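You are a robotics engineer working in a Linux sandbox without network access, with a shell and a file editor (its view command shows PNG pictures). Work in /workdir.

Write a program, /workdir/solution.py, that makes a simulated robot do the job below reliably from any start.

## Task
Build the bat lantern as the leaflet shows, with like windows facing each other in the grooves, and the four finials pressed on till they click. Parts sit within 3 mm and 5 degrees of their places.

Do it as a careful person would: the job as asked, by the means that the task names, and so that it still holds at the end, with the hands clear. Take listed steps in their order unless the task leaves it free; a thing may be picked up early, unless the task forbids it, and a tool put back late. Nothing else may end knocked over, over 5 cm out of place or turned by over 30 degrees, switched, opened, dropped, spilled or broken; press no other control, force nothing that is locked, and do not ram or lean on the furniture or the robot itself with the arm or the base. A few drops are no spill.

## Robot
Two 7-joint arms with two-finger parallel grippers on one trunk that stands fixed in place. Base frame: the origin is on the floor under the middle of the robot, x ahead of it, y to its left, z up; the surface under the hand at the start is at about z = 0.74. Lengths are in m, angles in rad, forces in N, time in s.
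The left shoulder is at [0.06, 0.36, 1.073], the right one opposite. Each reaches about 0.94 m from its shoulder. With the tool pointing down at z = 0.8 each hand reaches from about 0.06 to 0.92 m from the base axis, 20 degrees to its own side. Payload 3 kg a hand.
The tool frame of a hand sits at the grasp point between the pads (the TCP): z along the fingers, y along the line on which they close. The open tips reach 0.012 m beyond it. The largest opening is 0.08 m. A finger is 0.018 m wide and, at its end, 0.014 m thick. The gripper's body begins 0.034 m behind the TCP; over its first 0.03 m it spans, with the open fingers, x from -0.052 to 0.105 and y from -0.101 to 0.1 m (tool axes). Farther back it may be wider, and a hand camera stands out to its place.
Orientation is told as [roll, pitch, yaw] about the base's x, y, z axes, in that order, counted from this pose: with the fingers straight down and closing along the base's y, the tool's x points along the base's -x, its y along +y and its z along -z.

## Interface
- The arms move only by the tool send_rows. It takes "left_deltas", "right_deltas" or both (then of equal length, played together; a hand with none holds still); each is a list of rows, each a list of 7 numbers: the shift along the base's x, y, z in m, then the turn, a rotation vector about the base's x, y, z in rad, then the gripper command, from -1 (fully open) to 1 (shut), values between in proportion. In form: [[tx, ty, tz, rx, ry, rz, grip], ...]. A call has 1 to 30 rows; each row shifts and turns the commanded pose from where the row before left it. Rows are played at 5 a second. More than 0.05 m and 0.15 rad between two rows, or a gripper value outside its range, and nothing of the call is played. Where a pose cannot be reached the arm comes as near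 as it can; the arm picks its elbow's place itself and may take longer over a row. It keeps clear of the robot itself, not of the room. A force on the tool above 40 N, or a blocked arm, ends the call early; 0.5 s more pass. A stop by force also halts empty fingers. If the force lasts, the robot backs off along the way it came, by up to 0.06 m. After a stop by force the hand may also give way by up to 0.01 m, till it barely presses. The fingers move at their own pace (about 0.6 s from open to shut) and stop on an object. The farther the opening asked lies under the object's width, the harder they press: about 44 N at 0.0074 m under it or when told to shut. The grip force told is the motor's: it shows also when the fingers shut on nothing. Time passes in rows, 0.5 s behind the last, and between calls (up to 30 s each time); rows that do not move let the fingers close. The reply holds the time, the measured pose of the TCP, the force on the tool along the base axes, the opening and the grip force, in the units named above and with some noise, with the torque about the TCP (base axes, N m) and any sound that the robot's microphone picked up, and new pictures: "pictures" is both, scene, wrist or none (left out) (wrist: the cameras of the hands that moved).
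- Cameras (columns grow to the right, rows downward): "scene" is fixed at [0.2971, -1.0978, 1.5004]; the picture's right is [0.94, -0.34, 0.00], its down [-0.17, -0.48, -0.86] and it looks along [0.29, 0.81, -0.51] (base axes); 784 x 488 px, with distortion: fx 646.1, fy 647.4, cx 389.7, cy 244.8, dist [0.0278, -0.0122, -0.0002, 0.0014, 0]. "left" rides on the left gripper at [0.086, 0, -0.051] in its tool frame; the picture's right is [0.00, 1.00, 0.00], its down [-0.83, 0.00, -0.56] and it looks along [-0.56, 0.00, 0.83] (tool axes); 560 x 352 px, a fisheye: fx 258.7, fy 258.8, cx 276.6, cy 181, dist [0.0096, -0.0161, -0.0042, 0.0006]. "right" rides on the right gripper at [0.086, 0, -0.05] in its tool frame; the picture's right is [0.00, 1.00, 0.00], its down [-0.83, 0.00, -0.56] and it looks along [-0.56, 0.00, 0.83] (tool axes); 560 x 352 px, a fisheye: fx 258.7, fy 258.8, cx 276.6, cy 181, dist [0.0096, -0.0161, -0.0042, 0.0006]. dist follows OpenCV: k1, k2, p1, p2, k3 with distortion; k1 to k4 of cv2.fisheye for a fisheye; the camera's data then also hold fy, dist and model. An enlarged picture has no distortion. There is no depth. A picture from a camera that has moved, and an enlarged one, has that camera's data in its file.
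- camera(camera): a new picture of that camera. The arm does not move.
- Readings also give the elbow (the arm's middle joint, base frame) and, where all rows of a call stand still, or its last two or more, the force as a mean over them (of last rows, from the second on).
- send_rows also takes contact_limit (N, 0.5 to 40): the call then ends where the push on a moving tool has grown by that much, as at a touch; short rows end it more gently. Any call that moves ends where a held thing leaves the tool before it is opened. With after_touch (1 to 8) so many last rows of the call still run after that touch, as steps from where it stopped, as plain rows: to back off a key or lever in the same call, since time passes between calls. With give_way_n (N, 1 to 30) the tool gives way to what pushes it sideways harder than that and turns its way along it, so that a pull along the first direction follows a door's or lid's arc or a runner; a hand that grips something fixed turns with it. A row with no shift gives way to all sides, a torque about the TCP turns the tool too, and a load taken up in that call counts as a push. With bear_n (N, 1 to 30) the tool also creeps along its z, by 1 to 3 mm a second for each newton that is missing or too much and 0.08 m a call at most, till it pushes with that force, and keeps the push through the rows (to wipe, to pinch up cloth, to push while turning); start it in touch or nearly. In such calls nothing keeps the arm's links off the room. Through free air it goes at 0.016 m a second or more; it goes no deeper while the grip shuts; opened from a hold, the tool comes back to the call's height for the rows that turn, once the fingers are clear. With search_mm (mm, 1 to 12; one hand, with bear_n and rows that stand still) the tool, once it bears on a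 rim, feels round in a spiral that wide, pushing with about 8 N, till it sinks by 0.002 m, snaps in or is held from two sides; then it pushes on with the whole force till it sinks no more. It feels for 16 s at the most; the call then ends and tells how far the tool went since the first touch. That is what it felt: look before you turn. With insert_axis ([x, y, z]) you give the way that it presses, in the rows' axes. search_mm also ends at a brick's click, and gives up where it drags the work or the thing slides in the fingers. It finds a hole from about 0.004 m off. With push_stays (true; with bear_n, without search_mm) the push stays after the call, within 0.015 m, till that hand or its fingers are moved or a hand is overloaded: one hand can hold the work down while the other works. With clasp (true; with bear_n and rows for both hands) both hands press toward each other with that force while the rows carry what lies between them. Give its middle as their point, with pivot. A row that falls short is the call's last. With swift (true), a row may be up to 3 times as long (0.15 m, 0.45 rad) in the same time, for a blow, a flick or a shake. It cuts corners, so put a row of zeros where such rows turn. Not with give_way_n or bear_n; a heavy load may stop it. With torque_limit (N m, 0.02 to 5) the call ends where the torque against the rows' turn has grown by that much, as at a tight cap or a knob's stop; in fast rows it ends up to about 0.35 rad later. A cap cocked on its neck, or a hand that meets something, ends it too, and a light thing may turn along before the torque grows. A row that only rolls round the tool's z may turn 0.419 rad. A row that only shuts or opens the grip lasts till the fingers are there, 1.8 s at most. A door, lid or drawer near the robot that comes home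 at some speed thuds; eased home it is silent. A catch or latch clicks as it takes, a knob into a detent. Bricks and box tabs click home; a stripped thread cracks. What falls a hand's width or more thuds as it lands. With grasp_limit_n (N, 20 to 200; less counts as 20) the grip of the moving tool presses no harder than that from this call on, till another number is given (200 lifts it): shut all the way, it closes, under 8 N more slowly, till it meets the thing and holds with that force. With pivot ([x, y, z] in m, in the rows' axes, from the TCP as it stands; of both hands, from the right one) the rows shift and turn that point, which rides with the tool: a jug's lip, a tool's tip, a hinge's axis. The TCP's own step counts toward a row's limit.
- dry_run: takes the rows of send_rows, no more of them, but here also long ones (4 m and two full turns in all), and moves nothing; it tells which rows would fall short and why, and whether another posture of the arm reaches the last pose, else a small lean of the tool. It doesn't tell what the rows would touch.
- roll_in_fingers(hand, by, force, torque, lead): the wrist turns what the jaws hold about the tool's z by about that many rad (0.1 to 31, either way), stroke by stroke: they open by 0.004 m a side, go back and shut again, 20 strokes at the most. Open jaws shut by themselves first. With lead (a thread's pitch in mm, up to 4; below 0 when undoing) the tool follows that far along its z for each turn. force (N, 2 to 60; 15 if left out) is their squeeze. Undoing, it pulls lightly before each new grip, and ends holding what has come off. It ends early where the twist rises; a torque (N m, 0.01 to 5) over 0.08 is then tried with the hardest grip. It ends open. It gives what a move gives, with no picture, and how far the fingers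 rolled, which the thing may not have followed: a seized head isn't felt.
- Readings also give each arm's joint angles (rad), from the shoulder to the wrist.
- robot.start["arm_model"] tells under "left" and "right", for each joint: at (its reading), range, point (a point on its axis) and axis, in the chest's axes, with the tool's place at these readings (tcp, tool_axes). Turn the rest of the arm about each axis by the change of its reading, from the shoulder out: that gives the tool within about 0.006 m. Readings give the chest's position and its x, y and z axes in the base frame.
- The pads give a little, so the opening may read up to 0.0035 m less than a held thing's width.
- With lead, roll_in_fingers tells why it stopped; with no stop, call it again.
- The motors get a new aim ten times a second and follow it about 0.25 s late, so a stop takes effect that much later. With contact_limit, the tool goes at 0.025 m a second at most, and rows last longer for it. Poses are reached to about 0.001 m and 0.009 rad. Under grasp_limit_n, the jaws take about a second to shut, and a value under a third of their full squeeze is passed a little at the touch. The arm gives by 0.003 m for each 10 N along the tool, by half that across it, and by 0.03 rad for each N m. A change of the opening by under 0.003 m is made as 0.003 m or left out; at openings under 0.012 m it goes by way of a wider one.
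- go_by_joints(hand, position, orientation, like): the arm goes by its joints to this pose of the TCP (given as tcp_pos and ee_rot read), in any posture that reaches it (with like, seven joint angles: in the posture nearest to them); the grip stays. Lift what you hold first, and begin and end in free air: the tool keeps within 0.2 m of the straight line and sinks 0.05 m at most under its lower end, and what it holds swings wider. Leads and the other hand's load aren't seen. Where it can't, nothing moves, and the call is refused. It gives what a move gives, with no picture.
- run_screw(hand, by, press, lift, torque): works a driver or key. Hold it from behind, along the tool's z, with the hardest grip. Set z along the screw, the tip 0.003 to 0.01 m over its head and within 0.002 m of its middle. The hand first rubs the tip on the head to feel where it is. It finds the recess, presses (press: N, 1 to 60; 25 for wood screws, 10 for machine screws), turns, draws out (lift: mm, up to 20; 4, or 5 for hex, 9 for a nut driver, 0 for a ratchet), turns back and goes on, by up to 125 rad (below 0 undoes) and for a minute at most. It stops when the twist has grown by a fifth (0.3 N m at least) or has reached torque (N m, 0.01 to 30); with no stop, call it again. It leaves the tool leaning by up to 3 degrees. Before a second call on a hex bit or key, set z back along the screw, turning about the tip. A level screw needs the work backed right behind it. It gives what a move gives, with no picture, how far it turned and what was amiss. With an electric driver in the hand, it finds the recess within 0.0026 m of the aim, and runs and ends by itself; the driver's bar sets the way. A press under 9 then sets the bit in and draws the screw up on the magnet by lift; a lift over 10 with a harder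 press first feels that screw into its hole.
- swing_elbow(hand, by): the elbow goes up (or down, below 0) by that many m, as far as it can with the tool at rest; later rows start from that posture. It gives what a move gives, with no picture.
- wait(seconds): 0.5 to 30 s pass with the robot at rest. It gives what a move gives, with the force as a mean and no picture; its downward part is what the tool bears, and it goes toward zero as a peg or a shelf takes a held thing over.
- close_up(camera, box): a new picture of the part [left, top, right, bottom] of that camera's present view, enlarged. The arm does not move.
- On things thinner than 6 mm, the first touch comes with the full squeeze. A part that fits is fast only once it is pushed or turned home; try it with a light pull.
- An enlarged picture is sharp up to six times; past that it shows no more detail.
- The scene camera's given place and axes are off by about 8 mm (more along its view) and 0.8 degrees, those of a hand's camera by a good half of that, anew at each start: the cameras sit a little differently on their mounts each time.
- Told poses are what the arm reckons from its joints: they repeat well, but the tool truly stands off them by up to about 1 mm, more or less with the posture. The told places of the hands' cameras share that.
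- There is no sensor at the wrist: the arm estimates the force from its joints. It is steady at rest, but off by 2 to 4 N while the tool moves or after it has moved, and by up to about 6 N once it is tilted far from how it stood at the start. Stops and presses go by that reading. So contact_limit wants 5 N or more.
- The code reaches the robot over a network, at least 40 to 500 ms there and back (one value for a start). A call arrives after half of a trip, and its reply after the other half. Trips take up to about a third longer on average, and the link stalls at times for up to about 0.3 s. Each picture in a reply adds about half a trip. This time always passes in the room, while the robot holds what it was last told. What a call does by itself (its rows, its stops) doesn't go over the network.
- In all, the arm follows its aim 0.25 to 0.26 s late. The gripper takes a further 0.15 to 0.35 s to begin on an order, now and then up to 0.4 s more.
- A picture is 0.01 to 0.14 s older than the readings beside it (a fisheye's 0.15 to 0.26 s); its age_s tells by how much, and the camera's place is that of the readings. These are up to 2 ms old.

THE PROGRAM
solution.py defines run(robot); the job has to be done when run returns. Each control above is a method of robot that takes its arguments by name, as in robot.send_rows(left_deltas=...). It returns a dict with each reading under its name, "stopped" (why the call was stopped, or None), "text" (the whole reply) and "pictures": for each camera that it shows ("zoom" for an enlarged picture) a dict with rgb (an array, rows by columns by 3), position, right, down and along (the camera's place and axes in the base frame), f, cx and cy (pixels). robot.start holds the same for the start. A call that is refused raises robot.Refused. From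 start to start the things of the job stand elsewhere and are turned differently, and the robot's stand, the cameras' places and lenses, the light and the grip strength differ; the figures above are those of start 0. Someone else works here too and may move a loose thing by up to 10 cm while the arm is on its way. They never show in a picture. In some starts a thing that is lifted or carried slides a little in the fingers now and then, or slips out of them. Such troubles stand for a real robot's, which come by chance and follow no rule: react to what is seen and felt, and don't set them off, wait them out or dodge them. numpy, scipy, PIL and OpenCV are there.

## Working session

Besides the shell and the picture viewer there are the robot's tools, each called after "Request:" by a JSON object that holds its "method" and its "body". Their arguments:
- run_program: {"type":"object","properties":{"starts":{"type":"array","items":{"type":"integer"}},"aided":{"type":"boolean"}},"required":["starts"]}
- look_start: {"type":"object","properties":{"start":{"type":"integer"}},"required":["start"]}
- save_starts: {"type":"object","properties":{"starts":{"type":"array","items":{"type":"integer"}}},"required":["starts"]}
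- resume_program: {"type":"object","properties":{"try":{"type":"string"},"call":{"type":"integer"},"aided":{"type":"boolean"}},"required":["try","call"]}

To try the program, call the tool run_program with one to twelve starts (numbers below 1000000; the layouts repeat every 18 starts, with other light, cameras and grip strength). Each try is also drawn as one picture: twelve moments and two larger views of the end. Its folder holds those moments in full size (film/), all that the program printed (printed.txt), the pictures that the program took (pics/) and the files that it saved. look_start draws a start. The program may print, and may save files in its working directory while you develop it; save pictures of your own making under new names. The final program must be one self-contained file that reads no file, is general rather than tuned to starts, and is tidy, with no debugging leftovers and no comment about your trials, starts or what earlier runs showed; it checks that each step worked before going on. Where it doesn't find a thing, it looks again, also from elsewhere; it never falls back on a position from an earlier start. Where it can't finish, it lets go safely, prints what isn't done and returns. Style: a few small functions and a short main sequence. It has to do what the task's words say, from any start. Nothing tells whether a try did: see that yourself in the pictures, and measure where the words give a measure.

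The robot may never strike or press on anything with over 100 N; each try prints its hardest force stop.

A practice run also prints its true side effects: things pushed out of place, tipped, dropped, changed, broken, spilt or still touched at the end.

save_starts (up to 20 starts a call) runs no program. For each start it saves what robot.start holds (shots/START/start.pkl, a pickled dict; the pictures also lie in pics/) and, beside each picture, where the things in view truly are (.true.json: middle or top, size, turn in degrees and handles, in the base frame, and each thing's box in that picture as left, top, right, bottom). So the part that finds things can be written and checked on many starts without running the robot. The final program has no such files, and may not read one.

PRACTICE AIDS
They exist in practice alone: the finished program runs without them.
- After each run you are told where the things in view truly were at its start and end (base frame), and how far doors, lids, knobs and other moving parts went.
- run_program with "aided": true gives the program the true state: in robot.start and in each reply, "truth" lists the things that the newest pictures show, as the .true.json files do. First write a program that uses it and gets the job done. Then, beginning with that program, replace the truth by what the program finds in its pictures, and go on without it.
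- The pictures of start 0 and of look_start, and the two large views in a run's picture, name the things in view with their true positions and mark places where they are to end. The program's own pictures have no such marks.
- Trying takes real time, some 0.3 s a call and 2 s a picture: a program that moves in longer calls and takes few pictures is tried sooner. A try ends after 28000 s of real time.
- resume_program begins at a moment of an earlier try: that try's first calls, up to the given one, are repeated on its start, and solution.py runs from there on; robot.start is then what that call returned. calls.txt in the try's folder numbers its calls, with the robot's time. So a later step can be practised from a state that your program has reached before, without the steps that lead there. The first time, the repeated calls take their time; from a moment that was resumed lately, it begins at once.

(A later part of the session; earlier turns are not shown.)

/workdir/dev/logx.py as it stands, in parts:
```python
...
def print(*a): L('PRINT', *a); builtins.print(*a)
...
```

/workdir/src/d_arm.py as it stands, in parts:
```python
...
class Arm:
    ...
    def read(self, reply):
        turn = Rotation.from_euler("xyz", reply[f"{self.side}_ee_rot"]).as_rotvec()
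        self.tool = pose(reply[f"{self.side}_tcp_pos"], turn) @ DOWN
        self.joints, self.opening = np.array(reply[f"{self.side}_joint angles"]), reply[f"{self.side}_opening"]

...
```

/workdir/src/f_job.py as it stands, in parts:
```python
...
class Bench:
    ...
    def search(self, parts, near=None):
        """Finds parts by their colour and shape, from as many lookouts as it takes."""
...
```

```bash
cd /workdir && python3 - <<'E'
import glob,re,collections,numpy as np
out=collections.defaultdict(list)
for f in sorted(glob.glob('runs/0[2-3][0-9]_*/log.txt')):
    if int(f[5:8])<21: continue
    T=open(f).read()
    for blk in T.split('===========')[1:]:
        if not blk.startswith(' finial'): continue
        for seg in blk.split('-> aim')[1:]:
            m=re.search(r"\{'contact_limit': 7\} err \[\S+ \S+ (\S+)\]",seg)
            if not m: continue
            left=float(m[1])-6.45; snap='snap' in seg.split('push_in')[0]; search='search_mm' in seg
            out['search' if search else 'snap' if snap else 'nosnap'].append((round(left,1),f[5:-8]))
for k,v in out.items():
    print(k,len(v),np.percentile([a for a,_ in v],[0,5,50,95,99,100]).round(1), sorted(v)[-8:] if k=='snap' else sorted(v) if k=='nosnap' else [a for a,_ in v])
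E
grep -v SHORT runs/038_start32/log.txt | grep -n "=====\|PRINT\|plan_for\|best_sweep\|slide_in\|heard" | sed -n 28,100p | cut -c1-170
```

```text
snap 209 [0.5 1.  1.6 2.3 2.5 4.1] [(2.4, '025_start87'), (2.4, '025_start93'), (2.4, '028_start92'), (2.4, '035_start108'), (2.5, '025_start86'), (2.5, '035_start113'), (2.6, '035_start110'), (4.1, '035_start113')]
nosnap 20 [-1.2  0.9  2.   2.4  2.7  2.8] [(-1.2, '038_start32'), (1.0, '028_start95'), (1.2, '028_start99'), (1.2, '038_start38'), (1.4, '021_start74'), (1.4, '028_start92'), (1.6, '032_start92'), (1.7, '033_start96'), (1.9, '021_start74'), (1.9, '028_start94'), (2.0, '028_start101'), (2.0, '032_start92'), (2.0, '038_start28'), (2.1, '025_start93'), (2.1, '038_start38'), (2.2, '028_start94'), (2.3, '021_start77'), (2.4, '028_start101'), (2.4, '038_start38'), (2.8, '025_start88')]
search 21 [ 8.   8.   8.8  9.7  9.9 10. ] [8.0, 8.5, 8.3, 8.3, 8.9, 8.9, 8.4, 8.5, 8.3, 9.7, 9.4, 8.5, 9.7, 9.4, 9.7, 8.8, 8.8, 8.9, 8.0, 10.0, 8.9]
271: 860.8 advance =========== star window #9 try 3 call 328
272: 860.8   -> plan_for star window w3 right 0/-9>90/-13 aside cost 44.0 goal [453.0, -83.0, 774.0]
294: 907.0 PRINT the star window did not stay where it was put
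295: 912.8 advance =========== star window #9 try 4 call 348
308: 940.3 advance =========== star window #9 try 5 call 363
309: 940.3   -> plan_for star window w69 left -89/6>0/0 aside cost 31.5 goal [409.0, -8.0, 742.0]
319: 969.4 PRINT the star window is not between the fingers
320: 976.1 advance =========== star window #9 try 6 call 375
331: 996.3 advance =========== star window #9 try 7 call 388
332: 996.3   -> plan_for star window w69 left -89/6>0/0 aside cost 36.9 goal [409.0, -8.0, 742.0]
353:1042.5 advance =========== star window #9 try 8 call 408
354:1042.5   -> plan_for star window w69 right 0/30>90/-59 seat cost 14.5 goal [649.0, -48.0, 763.0]
369:1084.9 PRINT a post has left its socket
376:1110.4 advance =========== post #2 try 2 call 435
389:1140.6 advance =========== star window #9 try 9 call 450
402:1169.9 advance =========== post #2 try 3 call 465
403:1169.9   -> plan_for post w18 right 179/21>-180/29 aside cost 26.0 goal [396.0, 192.0, 749.0]
414:1193.8 PRINT the fingers met something beside the post
415:1199.8 advance =========== post #2 try 4 call 475
426:1222.0 advance =========== post #2 try 5 call 489
427:1222.0   -> plan_for post w18 right 176/7>-180/15 aside cost 27.6 goal [396.0, 192.0, 749.0]
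436:1242.6 PRINT the fingers met something beside the post
437:1248.8 advance =========== post #2 try 6 call 498
448:1268.9 advance =========== post #2 try 7 call 511
449:1268.9   -> plan_for post w18 right 176/22>-180/29 aside cost 29.6 goal [396.0, 192.0, 749.0]
459:1289.9 PRINT the fingers met something beside the post
460:1296.2 advance =========== post #2 try 8 call 520
471:1317.5 advance =========== post #2 try 9 call 533
472:1317.5   -> plan_for post w18 right 176/-7>180/0 aside cost 29.9 goal [396.0, 192.0, 749.0]
482:1338.3 PRINT the fingers met something beside the post
483:1344.5 advance =========== post #2 try 10 call 542
494:1364.5 advance =========== post #2 try 11 call 555
495:1364.5   -> plan_for post w18 right 176/7>-180/15 aside cost 30.6 goal [396.0, 192.0, 749.0]
505:1385.4 PRINT the fingers met something beside the post
506:1391.9 advance =========== post #2 try 12 call 564
517:1415.1 advance =========== post #2 try 13 call 577
518:1415.1   -> plan_for post w18 right 176/-7>180/0 aside cost 33.2 goal [396.0, 192.0, 749.0]
528:1436.6 PRINT the fingers met something beside the post
529:1442.8 advance =========== post #2 try 14 call 586
540:1466.1 advance =========== post #2 try 15 call 599
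541:1466.1   -> plan_for NONE post
542:1466.1   -> plan_for NONE post
543:1466.1   -> plan_for NONE post
544:1466.1   -> plan_for NONE post
545:1466.1   -> plan_for NONE post
546:1466.1   -> plan_for NONE post
547:1466.1   -> plan_for NONE post
548:1466.1   -> best_sweep right [764.4, -21.3, 757.8] rpy[180.0, -15.0, -0.0] pull [-0.0, -45.0, 0.0]
562:1528.5 advance =========== post #2 try 16 call 618
573:1550.9 advance =========== post #2 try 17 call 631
574:1550.9   -> plan_for post w18 right -8/0>0/0 aside cost 22.5 goal [395.0, -88.0, 749.0]
594:1595.2 advance =========== post #2 try 18 call 649
595:1595.2   -> plan_for post w18 right 0/29>90/-59 seat cost 9.7 goal [687.0, -45.0, 753.0]
604:1614.4 PRINT the post slipped out of the fingers
605:1620.5 advance =========== post #2 try 19 call 659
616:1638.6 advance =========== post #2 try 20 call 672
617:1638.6   -> plan_for post w18 right -179/-14>-89/74 seat cost 12.4 goal [687.0, -45.0, 753.0]
642:1717.2 advance =========== star window #9 try 10 call 697
643:1717.2   -> plan_for NONE star window
644:1717.2   -> plan_for NONE star window
645:1717.2   -> plan_for NONE star window
646:1717.2   -> plan_for NONE star window
647:1717.2   -> plan_for NONE star window
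648:1717.2   -> plan_for NONE star window
649:1717.2   -> plan_for NONE star window
650:1717.2   -> best_sweep right [448.9, 45.2, 752.8] rpy[-180.0, 0.0, -150.0] pull [-45.0, 0.0, 0.0]
661:1770.2 advance =========== star window #9 try 11 call 713
672:1792.5 advance =========== star window #9 try 12 call 726
673:1792.5   -> plan_for star window w69 left 90/44>-89/-45 seat cost 11.9 goal [644.0, -45.0, 764.0]
696:1858.5   -> slide_in True off [0.77, -0.65, 42.41] [-0.17, -0.25, 0.12]
701:1862.0 advance =========== top frame #10 try 1 call 753
702:1862.0   -> plan_for top frame w23 right 89/0>90/0 seat cost 1.9 goal [645.0, -8.0, 856.0]
706:1893.0 PRINT the top frame slipped out of the fingers
```

```bash
cd /workdir && grep -v SHORT runs/038_start32/log.txt | sed -n 196,375p | sed "s/  */ /g; s/moved.* at / at /; s/'contact_limit'/cl/; s/stopped in row/st/" | cut -c1-200
```

```text
 483.0 nof#115 LANTERN sh 0.92 (0.93/2953)  at [644.6, -7.9, 746.8] rpy[0.0, 0.0, 0.4] TRUTH d[-0.4, 0.1, 0.8] yaw -90.0 tilt 0
 483.0 nof#116 STAR sh 0.77 (0.87/376 0.72/645)  at [645.2, 33.7, 878.1] rpy[0.4, 0.2, 0.1] TRUTH d[-0.7, 0.4, 0.1] yaw 180.0 tilt 0
 483.0 nof#117 POST sh 0.94 (0.96/291 0.93/724)  at [684.0, 32.5, 753.1] rpy[-0.0, 0.1, 0.0] TRUTH d[-0.9, 0.5, 0.1] yaw -180.0 tilt 0
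 483.0 nof#118 POST sh 0.93 (0.91/476 0.94/725)  at [604.2, 31.7, 753.1] rpy[0.0, 0.2, 0.9] TRUTH d[-0.7, 0.6, 0.1] yaw -89.0 tilt 0
 483.0 -> aim goal [644.4, 32.2, 762.5] rpy[0.0, 0.0, 0.8] hold [0.7, -0.3, 82.7] rpy[-180.0, -0.1, -179.8]
 499.0 play r {cl: 7} err [-0.4, 0.32, -0.38] [-0.25, -0.08, 0.24] z 923.9 F [-1.4, -0.4, 0.0] w 0.0027 
 503.8 play r {cl: 10} err [-0.5, 0.22, -0.58] [-0.25, -0.08, 0.24] z 849.7 F [0.7, -1.8, 1.2] w 0.0027 
 506.4 play r {cl: 8} err [0.8, 0.12, 2.22] [0.2, 0.1, -0.16] z 844.5 F [-1.6, -0.8, 4.9] w 0.0027 
 506.4 -> slide_in True off [0.66, 0.42, -0.78] [0.2, 0.1, -0.16]
 509.8 nof#119 LANTERN sh 0.84 (0.84/2687)  at [644.8, -7.9, 746.6] rpy[0.0, 0.0, 0.4] TRUTH d[-0.2, 0.1, 0.6] yaw -90.0 tilt 0
 509.8 nof#120 LANTERN sh 0.92 (0.92/2744)  at [644.9, -8.4, 746.5] rpy[0.0, 0.0, 0.5] TRUTH d[-0.1, -0.4, 0.5] yaw -90.0 tilt 0
 509.8 nof#121 STAR sh 0.85 (0.92/97 0.83/370)  at [645.6, 31.4, 762.1] rpy[-0.7, -0.3, 1.0] TRUTH d[-0.6, -0.0, 0.1] yaw -179.0 tilt 0
 509.8 -> advance SEATED
 509.8 advance =========== star window #9 try 1 call 241
 509.8 -> plan_for star window w3 right 89/0>0/0 seat cost 2.2 goal [645.0, -48.0, 763.0]
 521.9 nof#122 LANTERN sh 0.89 (0.90/3052)  at [644.7, -8.1, 746.6] rpy[0.0, 0.0, 0.4] TRUTH d[-0.3, -0.1, 0.6] yaw -90.0 tilt 0
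 521.9 nof#123 STAR sh 0.78 (0.77/252 0.79/593)  at [756.1, -271.3, 745.2] rpy[-0.3, 0.9, 90.1] TRUTH d[1.9, -2.6, -0.8] yaw -90.0 tilt 0
 530.7 play r {cl: 7} err [0.22, -0.48, -0.36] [-0.01, -0.17, 0.11] z 828.8 F [-0.3, -1.4, 1.5] w 0.0127 
 535.2 -> pick w 0.0024
 540.4 nof#124 LANTERN sh 0.71 (0.71/2801)  at [644.5, -8.1, 746.1] rpy[-0.0, -0.0, 0.3] TRUTH d[-0.5, -0.1, 0.1] yaw -90.0 tilt 0
 540.4 nof#125 LANTERN sh 0.76 (0.76/3053)  at [644.8, -7.8, 746.9] rpy[-0.0, -0.0, 0.5] TRUTH d[-0.2, 0.2, 0.9] yaw -90.0 tilt 0
 540.4 nof#126 STAR sh 0.83 (0.85/335 0.83/665)  at [658.0, -49.0, 865.6] rpy[-0.2, -6.2, 0.3] TRUTH d[-0.9, 0.1, 0.3] yaw -180.0 tilt 6
 540.4 nof#127 POST sh 0.91 (0.94/326 0.89/341)  at [684.2, -47.8, 753.9] rpy[0.1, 4.1, 0.3] TRUTH d[-1.7, 0.1, 0.7] yaw -90.0 tilt 4
 540.4 nof#128 POST sh 0.89 (0.83/477 0.94/569)  at [604.7, -48.5, 753.0] rpy[-0.1, 0.0, -0.0] TRUTH d[-1.3, -0.4, 0.0] yaw -90.0 tilt 0
 540.4 -> aim goal [648.1, -48.1, 763.1] rpy[0.0, 0.0, 0.3] hold [-11.7, -1.2, 97.3] rpy[179.6, 5.4, -179.8]
 554.8 play r {cl: 7} err [0.25, -0.71, -2.69] [-0.16, 0.45, -0.09] z 937.4 F [-1.1, -0.7, 2.1] w 0.0022 
 559.4 play r {cl: 10} err [0.75, -0.71, -0.79] [0.24, -0.4, -0.01] z 865.3 F [0.4, -1.0, 4.2] w 0.0022 
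 562.0 play r {cl: 8} err [-0.55, 0.99, 0.71] [-0.16, 0.05, -0.09] z 858.8 F [-1.4, -0.3, 3.6] w 0.0022 
 562.0 -> slide_in True off [-0.64, 0.71, -2.29] [-0.16, 0.05, -0.09]
 565.5 nof#129 LANTERN sh 0.64 (0.64/2788)  at [644.8, -7.8, 746.4] rpy[0.0, -0.0, 0.6] TRUTH d[-1.2, 0.2, 0.4] yaw -89.0 tilt 0
 565.5 nof#130 LANTERN sh 0.71 (0.71/2963)  at [644.9, -7.9, 747.0] rpy[0.0, -0.0, 0.6] TRUTH d[-1.1, 0.1, 1.0] yaw -89.0 tilt 0
 565.5 nof#131 STAR sh 0.53 (0.94/132 0.29/229)  at [648.0, -46.9, 763.2] rpy[0.3, 1.0, 0.6] TRUTH d[-21.2, -0.1, 5.2] yaw -1.0 tilt 99
 565.5 PRINT the star window did not stay where it was put
 574.5 advance =========== star window #9 try 2 call 263
 574.5 search ['star window']
 577.5 nof#132 LANTERN sh 0.70 (0.70/3047)  at [645.0, -8.0, 746.9] rpy[0.0, -0.0, 0.7] TRUTH d[-1.1, -0.0, 0.9] yaw -89.0 tilt 0
 577.5 rest1#133 STAR sh 0.66 (0.81/157 0.30/238)  at [650.7, -46.5, 763.1] rpy[0.4, 1.7, 0.7] TRUTH d[-18.0, 0.2, 5.1] yaw -1.0 tilt 99
 586.7 nof#134 LANTERN sh 0.70 (0.70/3047)  at [645.0, -8.2, 746.8] rpy[0.0, -0.0, 0.6] TRUTH d[-1.0, -0.2, 0.8] yaw -89.0 tilt 0
 586.7 rest1#135 STAR sh 0.49 (0.47/390 0.68/130)  at [669.5, -46.8, 746.9] rpy[-0.1, -9.3, 0.1] TRUTH d[-7.8, 0.3, -11.7] yaw -1.0 tilt 99
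 586.7 nof#136 LANTERN sh 0.71 (0.70/3047)  at [645.0, -7.9, 747.0] rpy[0.0, -0.0, 0.7] TRUTH d[-1.0, 0.1, 1.0] yaw -89.0 tilt 0
 586.7 rest18#137 STAR sh 0.77 (0.71/115 -)  at [612.8, -30.3, 752.7] rpy[-89.8, 16.6, -89.4] TRUTH d[-12.2, 17.1, -50.1] yaw -1.0 tilt 99
 586.7 nof#138 LANTERN sh 0.69 (0.69/3047)  at [645.0, -8.1, 746.8] rpy[0.0, -0.0, 0.7] TRUTH d[-1.0, -0.1, 0.8] yaw -89.0 tilt 0
 586.7 rest336#139 STAR sh 0.79 (0.74/138 0.92/132)  at [666.2, -49.6, 836.7] rpy[-154.3, -9.1, -0.4] TRUTH d[2.8, 16.9, -6.3] yaw -1.0 tilt 99
 639.6 nof#140 LANTERN sh 0.62 (0.63/3227)  at [645.0, -7.4, 746.6] rpy[0.0, -0.0, 0.6] TRUTH d[-1.0, 0.6, 0.6] yaw -89.0 tilt 0
 639.6 rest1#141 STAR sh 0.71 (0.62/102 0.52/393)  at [663.3, -51.6, 747.2] rpy[-2.5, -9.0, 0.7] TRUTH d[-13.8, -2.7, -11.4] yaw -1.0 tilt 99
 649.3 nof#142 LANTERN sh 0.62 (0.62/3227)  at [645.4, -7.2, 746.2] rpy[0.0, -0.0, 0.6] TRUTH d[-0.6, 0.8, 0.2] yaw -89.0 tilt 0
 649.3 rest1#143 STAR sh 0.49 (0.54/505 0.28/355)  at [641.5, -35.2, 749.7] rpy[6.1, 0.8, -4.5] TRUTH d[-28.3, 7.0, -8.6] yaw -1.0 tilt 99
 649.3 nof#144 LANTERN sh 0.64 (0.64/3227)  at [645.3, -7.3, 746.3] rpy[0.0, -0.0, 0.6] TRUTH d[-0.7, 0.7, 0.3] yaw -89.0 tilt 0
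 649.3 rest18#145 STAR sh 0.66 (0.87/154 0.28/343)  at [614.1, -51.9, 744.8] rpy[88.3, -4.4, 86.7] TRUTH d[-11.0, -7.6, -56.8] yaw -1.0 tilt 99
 649.3 nof#146 LANTERN sh 0.64 (0.64/3227)  at [645.2, -7.3, 746.4] rpy[0.0, -0.0, 0.6] TRUTH d[-0.8, 0.7, 0.4] yaw -89.0 tilt 0
 649.3 rest336#147 STAR sh 0.71 (0.98/244 0.25/700)  at [653.1, -86.2, 746.5] rpy[23.7, -4.6, 174.0] TRUTH d[-11.7, -21.5, -15.4] yaw -1.0 tilt 99
 701.6 nof#148 LANTERN sh 0.71 (0.71/3047)  at [645.0, -7.9, 746.7] rpy[0.0, -0.0, 0.7] TRUTH d[-1.0, 0.1, 0.7] yaw -89.0 tilt 0
 701.6 rest1#149 STAR sh 0.43 (0.45/444 0.26/215)  at [649.2, -48.1, 760.4] rpy[3.3, -0.5, 4.2] TRUTH d[-21.0, -3.7, 2.3] yaw -1.0 tilt 99
 701.6 nof#150 LANTERN sh 0.70 (0.70/3047)  at [644.8, -7.7, 746.9] rpy[0.0, -0.0, 0.7] TRUTH d[-1.2, 0.3, 0.9] yaw -89.0 tilt 0
 701.6 rest18#151 STAR sh 0.83 (0.83/89 -)  at [703.4, -28.1, 751.6] rpy[82.6, 18.3, -89.3] TRUTH d[-11.2, 16.6, -45.9] yaw -1.0 tilt 99
 701.6 nof#152 LANTERN sh 0.69 (0.69/3047)  at [644.9, -7.9, 746.7] rpy[0.0, -0.0, 0.7] TRUTH d[-1.1, 0.1, 0.7] yaw -89.0 tilt 0
 701.6 rest336#153 STAR sh 0.72 (0.85/220 0.32/219)  at [664.0, -44.2, 765.3] rpy[23.0, -22.7, -5.5] TRUTH d[-23.6, -13.2, 0.5] yaw -1.0 tilt 99
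 755.8 nof#154 LANTERN sh 0.63 (0.63/3228)  at [645.1, -7.3, 746.7] rpy[0.0, -0.0, 0.6] TRUTH d[-0.9, 0.7, 0.7] yaw -89.0 tilt 0
 755.8 rest1#155 STAR sh 0.51 (0.60/386 0.22/365)  at [641.4, -33.3, 760.8] rpy[1.1, 6.9, -11.4] TRUTH d[-23.5, 11.9, 2.4] yaw -1.0 tilt 99
 755.8 nof#156 LANTERN sh 0.65 (0.66/3228)  at [645.2, -7.4, 746.7] rpy[0.0, -0.0, 0.6] TRUTH d[-0.8, 0.6, 0.7] yaw -89.0 tilt 0
 755.8 rest18#157 STAR sh 0.63 (0.60/289 0.68/408)  at [669.1, -44.7, 747.4] rpy[1.6, -9.6, 0.2] TRUTH d[-8.4, 1.1, -11.3] yaw -1.0 tilt 99
 755.8 nof#158 LANTERN sh 0.66 (0.65/3230)  at [645.5, -7.4, 746.5] rpy[0.0, -0.0, 0.6] TRUTH d[-0.5, 0.6, 0.5] yaw -89.0 tilt 0
 755.8 rest336#159 STAR sh 0.62 (0.74/222 0.26/669)  at [675.0, -50.5, 835.4] rpy[144.2, -14.0, 3.3] TRUTH d[15.3, -29.2, -3.1] yaw -1.0 tilt 99
 810.2 nof#160 LANTERN sh 0.71 (0.71/3047)  at [645.1, -8.1, 746.4] rpy[0.0, -0.0, 0.7] TRUTH d[-0.9, -0.1, 0.4] yaw -89.0 tilt 0
 810.2 rest18#161 STAR sh 0.50 (0.49/391 0.57/81)  at [641.9, 39.8, 761.6] rpy[-86.4, -0.8, -164.2] TRUTH d[8.1, -35.4, -42.6] yaw -179.0 tilt 0
 810.2 nof#162 LANTERN sh 0.71 (0.71/3047)  at [645.1, -8.1, 746.4] rpy[0.0, -0.0, 0.6] TRUTH d[-0.9, -0.1, 0.4] yaw -89.0 tilt 0
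 810.2 rest336#163 STAR sh 0.83 (0.85/476 0.62/160)  at [714.9, -46.0, 810.8] rpy[178.8, -80.8, -178.6] TRUTH d[0.5, 0.8, 0.6] yaw -1.0 tilt 99
 860.8 nof#164 STAR sh 0.75 (0.89/142 0.70/547)  at [715.1, -46.8, 811.3] rpy[179.0, -80.8, -178.9] TRUTH d[0.7, 0.1, 1.2] yaw -1.0 tilt 99
 860.8 fit#165 STAR sh 0.74 (0.89/142 0.70/547)  at [715.1, -46.9, 811.4] rpy[178.9, -80.8, -178.9] TRUTH d[0.7, 0.1, 1.2] yaw -1.0 tilt 99
 860.8 fit#166 STAR sh 0.67 (0.91/142 0.62/540)  at [626.3, -47.0, 797.0] rpy[-1.1, -80.9, -178.8] TRUTH d[0.7, 0.1, 1.2] yaw -1.0 tilt 99
 860.8 fit#167 STAR sh 0.74 (0.91/142 0.70/547)  at [715.1, -46.9, 811.4] rpy[178.9, -80.8, -178.9] TRUTH d[0.7, 0.1, 1.2] yaw -1.0 tilt 99
 860.8 fit#168 STAR sh 0.68 (0.90/142 0.62/540)  at [626.3, -46.9, 797.0] rpy[-1.1, -80.8, -178.9] TRUTH d[0.7, 0.1, 1.2] yaw -1.0 tilt 99
 860.8 fit#169 STAR sh 0.74 (0.90/142 0.70/547)  at [715.1, -46.9, 811.4] rpy[178.9, -80.8, -178.9] TRUTH d[0.7, 0.1, 1.2] yaw -1.0 tilt 99
 860.8 fit#170 STAR sh 0.67 (0.89/142 0.62/540)  at [626.3, -46.9, 797.0] rpy[-1.1, -80.8, -178.9] TRUTH d[0.7, 0.1, 1.2] yaw -1.0 tilt 99
 860.8 -> advance off 40.0
 860.8 advance =========== star window #9 try 3 call 328
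 860.8 -> plan_for star window w3 right 0/-9>90/-13 aside cost 44.0 goal [453.0, -83.0, 774.0]
 871.6 nof#171 LANTERN sh 0.70 (0.70/2508)  at [644.8, -8.1, 746.2] rpy[-0.0, 0.0, 0.6] TRUTH d[-1.2, -0.1, 0.2] yaw -89.0 tilt 0
 871.6 nof#172 LANTERN sh 0.71 (0.71/2952)  at [645.0, -8.3, 746.3] rpy[0.0, 0.0, 0.6] TRUTH d[-0.9, -0.3, 0.3] yaw -89.0 tilt 0
 871.6 nof#173 STAR sh 0.80 (0.99/66 0.73/162)  at [714.0, -47.0, 810.8] rpy[-175.3, -79.8, 176.2] TRUTH d[-0.2, -0.7, -0.2] yaw -1.0 tilt 99
 871.6 fit#174 STAR sh 0.80 (0.99/66 0.72/163)  at [714.1, -47.0, 810.7] rpy[-174.9, -79.8, 175.8] TRUTH d[-0.2, -0.7, -0.2] yaw -1.0 tilt 99
 871.6 fit#175 STAR sh 0.72 (0.99/66 0.61/163)  at [625.4, -47.8, 794.9] rpy[-0.6, -80.0, -178.5] TRUTH d[-0.3, -0.1, -0.3] yaw -1.0 tilt 99
 871.6 fit#176 STAR sh 0.80 (0.99/66 0.72/163)  at [714.0, -47.0, 810.7] rpy[-174.9, -79.8, 175.8] TRUTH d[-0.2, -0.7, -0.2] yaw -1.0 tilt 99
 871.6 fit#177 STAR sh 0.72 (0.99/66 0.61/163)  at [625.4, -47.8, 794.9] rpy[-0.6, -80.0, -178.5] TRUTH d[-0.3, -0.2, -0.3] yaw -1.0 tilt 99
 871.6 fit#178 STAR sh 0.80 (0.99/66 0.72/163)  at [714.1, -47.0, 810.7] rpy[-174.9, -79.8, 175.7] TRUTH d[-0.2, -0.7, -0.2] yaw -1.0 tilt 99
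 871.6 fit#179 STAR sh 0.72 (0.99/66 0.61/163)  at [625.4, -47.8, 794.9] rpy[-0.6, -80.0, -178.6] TRUTH d[-0.3, -0.2, -0.3] yaw -1.0 tilt 99
 884.2 play r {cl: 7} err [0.37, -0.13, -0.13] [-0.0, -0.44, 0.27] z 831.0 F [0.7, -0.4, 0.6] w 0.013 
 888.2 -> pick w 0.0024
 894.1 nof#180 LANTERN sh 0.74 (0.74/3047)  at [644.5, -7.6, 746.8] rpy[-0.0, -0.0, 0.6] TRUTH d[-1.5, 0.4, 0.8] yaw -89.0 tilt 0
 894.1 nof#181 STAR sh 0.85 (0.84/340 0.87/597)  at [452.4, -85.4, 797.5] rpy[74.5, -75.4, 16.0] TRUTH d[0.2, -1.3, -1.5] yaw -165.0 tilt 86
 902.3 play r {cl: 7} err [0.73, 0.48, 3.33] [-0.03, -0.09, 0.51] z 805.4 F [-0.9, -1.2, 2.6] w 0.0024 st 12 toucha
 907.0 nof#182 STAR sh 0.45 (0.45/379)  at [458.1, -82.0, 774.0] rpy[91.5, -76.5, -1.1] TRUTH d[-25.6, -2.0, 28.7] yaw -180.0 tilt 90
 907.0 fit#183 STAR sh 0.44 (0.43/374)  at [458.2, -79.7, 774.0] rpy[91.8, -76.5, -1.4] TRUTH d[-25.6, 0.3, 28.7] yaw -180.0 tilt 90
 907.0 fit#184 STAR sh 0.43 (0.42/374)  at [458.6, -169.7, 773.4] rpy[-88.2, -76.5, -1.4] TRUTH d[-25.6, 0.3, 28.7] yaw -180.0 tilt 90
 907.0 fit#185 STAR sh 0.42 (0.42/374)  at [458.2, -79.7, 774.0] rpy[91.9, -76.4, -1.6] TRUTH d[-25.6, 0.3, 28.7] yaw -180.0 tilt 90
 907.0 fit#186 STAR sh 0.42 (0.42/374)  at [458.6, -169.9, 773.2] rpy[-87.6, -76.4, -2.1] TRUTH d[-25.6, 0.1, 28.7] yaw -180.0 tilt 90
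 907.0 fit#187 STAR sh 0.43 (0.43/374)  at [458.2, -79.7, 774.0] rpy[91.8, -76.4, -1.5] TRUTH d[-25.6, 0.3, 28.7] yaw -180.0 tilt 90
 907.0 fit#188 STAR sh 0.42 (0.43/371)  at [458.6, -168.4, 773.5] rpy[-89.3, -76.4, -0.4] TRUTH d[-25.6, 1.6, 28.7] yaw -180.0 tilt 90
 907.0 PRINT the star window did not stay where it was put
 912.8 advance =========== star window #9 try 4 call 348
 912.8 search ['star window']
 918.5 nof#189 LANTERN sh 0.74 (0.74/3047)  at [644.4, -7.7, 746.9] rpy[-0.0, -0.0, 0.6] TRUTH d[-1.6, 0.3, 0.9] yaw -89.0 tilt 0
 918.5 rest1#190 STAR sh 0.42 (0.40/732 0.50/732)  at [457.9, -86.1, 782.7] rpy[119.3, -69.0, -23.5] TRUTH d[-22.8, -5.3, 29.7] yaw -180.0 tilt 90
 918.5 nof#191 LANTERN sh 0.74 (0.74/3047)  at [644.4, -7.8, 746.7] rpy[-0.0, -0.0, 0.6] TRUTH d[-1.6, 0.2, 0.7] yaw -89.0 tilt 0
 918.5 rest18#192 STAR sh 0.89 (0.88/671 0.91/732)  at [482.3, -79.9, 745.5] rpy[90.2, -5.6, 0.4] TRUTH d[-1.3, 0.1, 0.4] yaw -180.0 tilt 90
 940.3 nof#193 STAR sh 0.85 (0.84/671 0.85/654)  at [483.3, -79.8, 743.9] rpy[90.5, -6.2, 0.4] TRUTH d[-0.3, 0.2, -1.4] yaw -180.0 tilt 90
 940.3 fit#194 STAR sh 0.85 (0.84/671 0.85/654)  at [483.3, -79.8, 743.9] rpy[90.5, -6.2, 0.4] TRUTH d[-0.3, 0.2, -1.4] yaw -180.0 tilt 90
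 940.3 fit#195 STAR sh 0.70 (0.72/671 0.70/654)  at [483.9, -169.8, 743.4] rpy[-89.6, -6.2, 0.4] TRUTH d[-0.4, 0.2, -1.3] yaw -180.0 tilt 90
 940.3 fit#196 STAR sh 0.85 (0.85/671 0.85/654)  at [483.3, -79.8, 743.9] rpy[90.5, -6.2, 0.4] TRUTH d[-0.3, 0.2, -1.4] yaw -180.0 tilt 90
 940.3 fit#197 STAR sh 0.71 (0.71/671 0.70/654)  at [484.0, -169.8, 743.4] rpy[-89.6, -6.2, 0.4] TRUTH d[-0.4, 0.2, -1.3] yaw -180.0 tilt 90
 940.3 fit#198 STAR sh 0.85 (0.84/671 0.85/654)  at [483.3, -79.8, 743.9] rpy[90.5, -6.2, 0.4] TRUTH d[-0.3, 0.2, -1.4] yaw -180.0 tilt 90
 940.3 fit#199 STAR sh 0.70 (0.70/671 0.71/654)  at [484.0, -169.8, 743.4] rpy[-89.6, -6.2, 0.4] TRUTH d[-0.4, 0.2, -1.3] yaw -180.0 tilt 90
 940.3 advance =========== star window #9 try 5 call 363
 940.3 -> plan_for star window w69 left -89/6>0/0 aside cost 31.5 goal [409.0, -8.0, 742.0]
 954.1 nof#200 LANTERN sh 0.62 (0.62/1613)  at [644.6, -8.5, 747.1] rpy[0.0, 0.0, 0.5] TRUTH d[-1.4, -0.5, 1.1] yaw -89.0 tilt 0
 954.1 nof#201 STAR sh 0.80 (0.86/654 0.75/732)  at [482.7, -80.2, 744.8] rpy[90.0, -6.0, 0.3] TRUTH d[-1.1, -0.2, -0.2] yaw -180.0 tilt 90
 954.1 fit#202 STAR sh 0.80 (0.86/654 0.75/732)  at [482.7, -80.2, 744.7] rpy[90.0, -6.0, 0.3] TRUTH d[-1.1, -0.2, -0.2] yaw -180.0 tilt 90
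 954.1 fit#203 STAR sh 0.70 (0.79/654 0.62/732)  at [483.1, -170.2, 744.8] rpy[-90.0, -6.1, 0.3] TRUTH d[-1.1, -0.2, -0.2] yaw -180.0 tilt 90
 954.1 fit#204 STAR sh 0.80 (0.86/654 0.75/732)  at [482.7, -80.2, 744.7] rpy[90.0, -6.0, 0.3] TRUTH d[-1.1, -0.2, -0.2] yaw -180.0 tilt 90
 954.1 fit#205 STAR sh 0.71 (0.79/654 0.63/732)  at [483.1, -170.2, 744.8] rpy[-90.0, -6.1, 0.3] TRUTH d[-1.1, -0.2, -0.2] yaw -180.0 tilt 90
 954.1 fit#206 STAR sh 0.80 (0.86/654 0.75/732)  at [482.7, -80.2, 744.7] rpy[90.0, -6.0, 0.3] TRUTH d[-1.1, -0.2, -0.2] yaw -180.0 tilt 90
 954.1 fit#207 STAR sh 0.71 (0.79/654 0.63/732)  at [483.1, -170.2, 744.8] rpy[-90.0, -6.1, 0.3] TRUTH d[-1.1, -0.2, -0.2] yaw -180.0 tilt 90
 965.5 play l {cl: 7} err [0.37, -0.11, 3.72] [-0.07, 0.24, -0.3] z 757.4 F [-2.2, 0.9, 1.4] w 0.0791 st 14 toucha
 969.4 PRINT the star window is not between the fingers
 976.1 advance =========== star window #9 try 6 call 375
 976.1 search ['star window']
 982.8 nof#208 LANTERN sh 0.75 (0.75/2672)  at [645.0, -8.1, 746.6] rpy[-0.0, -0.0, 0.6] TRUTH d[-1.0, -0.1, 0.6] yaw -89.0 tilt 0
 982.8 rest1#209 STAR sh 0.86 (0.84/671 0.86/732)  at [481.0, -81.5, 745.1] rpy[89.5, -4.6, 0.4] TRUTH d[-0.7, -0.5, 0.5] yaw -180.0 tilt 90
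 996.3 nof#210 STAR sh 0.77 (0.70/671 0.84/654)  at [481.0, -81.2, 744.5] rpy[90.1, -6.1, 0.5] TRUTH d[-0.6, -0.2, -0.6] yaw -180.0 tilt 90
 996.3 fit#211 STAR sh 0.77 (0.70/671 0.85/654)  at [481.0, -81.2, 744.5] rpy[90.1, -6.2, 0.5] TRUTH d[-0.6, -0.2, -0.6] yaw -180.0 tilt 90
 996.3 fit#212 STAR sh 0.66 (0.62/671 0.74/654)  at [481.9, -171.2, 744.5] rpy[-89.9, -5.9, 0.5] TRUTH d[-0.6, -0.2, -0.5] yaw -180.0 tilt 90
 996.3 fit#213 STAR sh 0.77 (0.70/671 0.84/654)  at [481.0, -81.2, 744.5] rpy[90.1, -6.2, 0.5] TRUTH d[-0.6, -0.2, -0.6] yaw -180.0 tilt 90
 996.3 fit#214 STAR sh 0.66 (0.61/671 0.74/654)  at [481.8, -171.2, 744.5] rpy[-89.9, -6.0, 0.5] TRUTH d[-0.6, -0.2, -0.5] yaw -180.0 tilt 90
 996.3 fit#215 STAR sh 0.77 (0.70/671 0.85/654)  at [481.0, -81.2, 744.5] rpy[90.1, -6.2, 0.5] TRUTH d[-0.6, -0.2, -0.6] yaw -180.0 tilt 90
 996.3 fit#216 STAR sh 0.66 (0.62/671 0.74/654)  at [481.8, -171.2, 744.5] rpy[-89.9, -6.0, 0.5] TRUTH d[-0.6, -0.2, -0.5] yaw -180.0 tilt 90
 996.3 advance =========== star window #9 try 7 call 388
 996.3 -> plan_for star window w69 left -89/6>0/0 aside cost 36.9 goal [409.0, -8.0, 742.0]
1005.7 nof#217 LANTERN sh 0.62 (0.62/1629)  at [644.5, -8.6, 747.2] rpy[0.0, -0.0, 0.6] TRUTH d[-1.5, -0.6, 1.2] yaw -89.0 tilt 0
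1005.7 nof#218 STAR sh 0.75 (0.82/654 0.69/732)  at [481.1, -80.8, 744.6] rpy[90.0, -5.8, 0.5] TRUTH d[-0.5, 0.2, -0.4] yaw -180.0 tilt 90
1005.7 fit#219 STAR sh 0.75 (0.82/654 0.69/732)  at [481.1, -80.8, 744.5] rpy[90.0, -5.8, 0.5] TRUTH d[-0.5, 0.2, -0.4] yaw -180.0 tilt 90
1005.7 fit#220 STAR sh 0.66 (0.73/654 0.58/732)  at [481.8, -170.8, 744.6] rpy[-90.0, -5.9, 0.5] TRUTH d[-0.5, 0.2, -0.4] yaw -180.0 tilt 90
1005.7 fit#221 STAR sh 0.75 (0.82/654 0.68/732)  at [481.1, -80.8, 744.5] rpy[90.0, -5.8, 0.5] TRUTH d[-0.5, 0.2, -0.4] yaw -180.0 tilt 90
1005.7 fit#222 STAR sh 0.66 (0.74/654 0.58/732)  at [481.8, -170.8, 744.6] rpy[-90.0, -5.9, 0.5] TRUTH d[-0.5, 0.2, -0.4] yaw -180.0 tilt 90
1005.7 fit#223 STAR sh 0.75 (0.82/654 0.68/732)  at [481.1, -80.8, 744.5] rpy[90.0, -5.8, 0.5] TRUTH d[-0.5, 0.2, -0.4] yaw -180.0 tilt 90
1005.7 fit#224 STAR sh 0.65 (0.74/654 0.58/732)  at [481.8, -170.8, 744.6] rpy[-90.0, -5.9, 0.5] TRUTH d[-0.5, 0.2, -0.4] yaw -180.0 tilt 90
1018.3 play l {cl: 7} err [0.29, 0.64, 3.31] [0.02, 0.61, 0.03] z 756.8 F [-2.6, 1.9, -0.2] w 0.0797 st 14 toucha
1024.1 -> pick w 0.0680
1029.6 nof#225 LANTERN sh 0.74 (0.74/3227)  at [645.1, -8.0, 746.5] rpy[-0.0, -0.0, 0.6] TRUTH d[-0.9, 0.0, 0.5] yaw -89.0 tilt 0
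1029.6 nof#226 STAR sh 0.79 (0.76/622 0.95/85)  at [409.2, -7.3, 771.5] rpy[-90.2, 0.6, -90.4] TRUTH d[-0.8, 0.4, -0.6] yaw -91.0 tilt 90
1037.8 play l {cl: 7} err [0.27, 0.67, 4.51] [-0.06, -0.08, 0.08] z 752.9 F [-2.0, 2.9, 0.5] w 0.068 st 10 toucha
1042.5 nof#227 STAR sh 0.88 (0.88/654)  at [408.5, -7.8, 740.8] rpy[-90.2, -0.1, -89.9] TRUTH d[-0.5, 0.3, -0.3] yaw -90.0 tilt 90
1042.5 fit#228 STAR sh 0.89 (0.89/654)  at [408.6, -7.8, 740.8] rpy[-90.1, -0.1, -89.9] TRUTH d[-0.4, 0.3, -0.3] yaw -90.0 tilt 90
1042.5 fit#229 STAR sh 0.79 (0.79/654)  at [498.6, -7.7, 740.6] rpy[89.9, -0.1, -89.9] TRUTH d[-0.4, 0.3, -0.3] yaw -90.0 tilt 90
1042.5 fit#230 STAR sh 0.89 (0.89/654)  at [408.6, -7.8, 740.8] rpy[-90.1, -0.1, -89.9] TRUTH d[-0.4, 0.3, -0.3] yaw -90.0 tilt 90
1042.5 fit#231 STAR sh 0.79 (0.79/654)  at [498.6, -7.7, 740.6] rpy[89.9, -0.1, -89.9] TRUTH d[-0.4, 0.3, -0.3] yaw -90.0 tilt 90
1042.5 fit#232 STAR sh 0.89 (0.89/654)  at [408.6, -7.8, 740.8] rpy[-90.1, -0.1, -89.9] TRUTH d[-0.4, 0.3, -0.3] yaw -90.0 tilt 90
1042.5 fit#233 STAR sh 0.79 (0.79/654)  at [498.6, -7.7, 740.6] rpy[89.9, -0.1, -89.9] TRUTH d[-0.4, 0.3, -0.3] yaw -90.0 tilt 90
1042.5 advance =========== star window #9 try 8 call 408
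1042.5 -> plan_for star window w69 right 0/30>90/-59 seat cost 14.5 goal [649.0, -48.0, 763.0]
1057.6 nof#234 LANTERN sh 0.63 (0.62/2086)  at [644.2, -7.3, 747.1] rpy[-0.0, -0.0, 0.6] TRUTH d[-1.8, 0.7, 1.1] yaw -89.0 tilt 0
1057.6 nof#235 STAR sh 0.84 (0.87/590 0.82/732)  at [407.7, -7.2, 742.1] rpy[-90.0, 0.4, -89.9] TRUTH d[-1.3, 0.9, 1.1] yaw -90.0 tilt 90
1057.6 fit#236 STAR sh 0.84 (0.87/590 0.81/732)  at [407.7, -7.2, 742.1] rpy[-90.0, 0.4, -89.9] TRUTH d[-1.3, 0.9, 1.1] yaw -90.0 tilt 90
1057.6 fit#237 STAR sh 0.71 (0.69/590 0.73/732)  at [497.9, -7.0, 741.9] rpy[89.8, 0.4, -89.9] TRUTH d[-1.1, 0.9, 1.0] yaw -90.0 tilt 90
1057.6 fit#238 STAR sh 0.84 (0.87/590 0.81/732)  at [407.7, -7.2, 742.1] rpy[-90.0, 0.4, -89.9] TRUTH d[-1.3, 0.9, 1.1] yaw -90.0 tilt 90
1057.6 fit#239 STAR sh 0.72 (0.70/590 0.74/732)  at [497.8, -7.0, 741.9] rpy[89.8, 0.4, -89.9] TRUTH d[-1.2, 0.9, 1.0] yaw -90.0 tilt 90
1057.6 fit#240 STAR sh 0.84 (0.87/590 0.81/732)  at [407.7, -7.2, 742.1] rpy[-90.0, 0.4, -89.9] TRUTH d[-1.3, 0.9, 1.1] yaw -90.0 tilt 90
1057.6 fit#241 STAR sh 0.72 (0.69/590 0.74/732)  at [497.9, -7.0, 741.9] rpy[89.8, 0.4, -89.9] TRUTH d[-1.1, 0.9, 1.0] yaw -90.0 tilt 90
1070.8 play r {cl: 7} err [0.39, 0.05, 4.35] [-0.36, -0.01, -0.0] z 755.7 F [-0.6, -0.5, 2.5] w 0.0794 st 13 toucha
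1076.7 -> pick w 0.0678
1084.9 nof#242 LANTERN sh 0.57 (0.57/1717)  at [646.6, -5.8, 746.6] rpy[-0.1, -0.0, 0.5] TRUTH d[0.6, 2.2, 0.6] yaw -89.0 tilt 0
1084.9 nof#243 LANTERN sh 0.73 (0.73/3046)  at [644.2, -7.3, 747.0] rpy[-0.0, -0.0, 0.6] TRUTH d[-1.8, 0.8, 1.0] yaw -89.0 tilt 0
1084.9 nof#244 STAR sh 0.85 (0.96/580 0.77/731)  at [648.7, -45.6, 880.6] rpy[0.0, 0.3, -0.1] TRUTH d[0.9, 3.3, 0.6] yaw 0.0 tilt 0
1084.9 nof#245 POST sh 0.25 (0.22/315 0.28/346)  at [686.0, -45.7, 754.4] rpy[0.1, 3.5, 0.7] TRUTH d[-63.5, 2.2, 51.3] yaw -91.0 tilt 99
1084.9 PRINT a post has left its socket
1093.6 play r {} err [-1.86, -2.29, -0.95] [-0.01, -0.07, 0.16] z 850.6 F [-2.5, -1.9, 0.4] w 0.0678 
1093.6 nof#246 LANTERN sh 0.79 (0.79/2747)  at [644.2, -7.1, 747.2] rpy[-0.0, -0.0, 0.6] TRUTH d[-1.8, 0.9, 1.2] yaw -89.0 tilt 0
1093.6 nof#247 STAR sh 0.86 (0.96/581 0.77/730)  at [453.7, -8.2, 769.9] rpy[-0.1, 0.2, 0.7] TRUTH d[0.9, 2.8, 0.9] yaw 1.0 tilt 0
1098.2 play r {} err [-1.46, -1.93, 0.28] [0.02, 0.24, -0.22] z 827.7 F [-1.5, -1.6, 0.7] w 0.0678 
1101.0 play r {cl: 7} err [-1.06, -0.33, 5.18] [-0.21, -0.15, -0.11] z 821.6 F [-1.1, -1.3, 0.7] w 0.0678 st 10 toucha
1105.7 nof#248 STAR sh 0.23 (0.23/521)  at [450.7, -9.3, 740.2] rpy[0.5, -0.4, -0.1] TRUTH d[-1.6, -49.7, 44.2] yaw 0.0 tilt 90
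```

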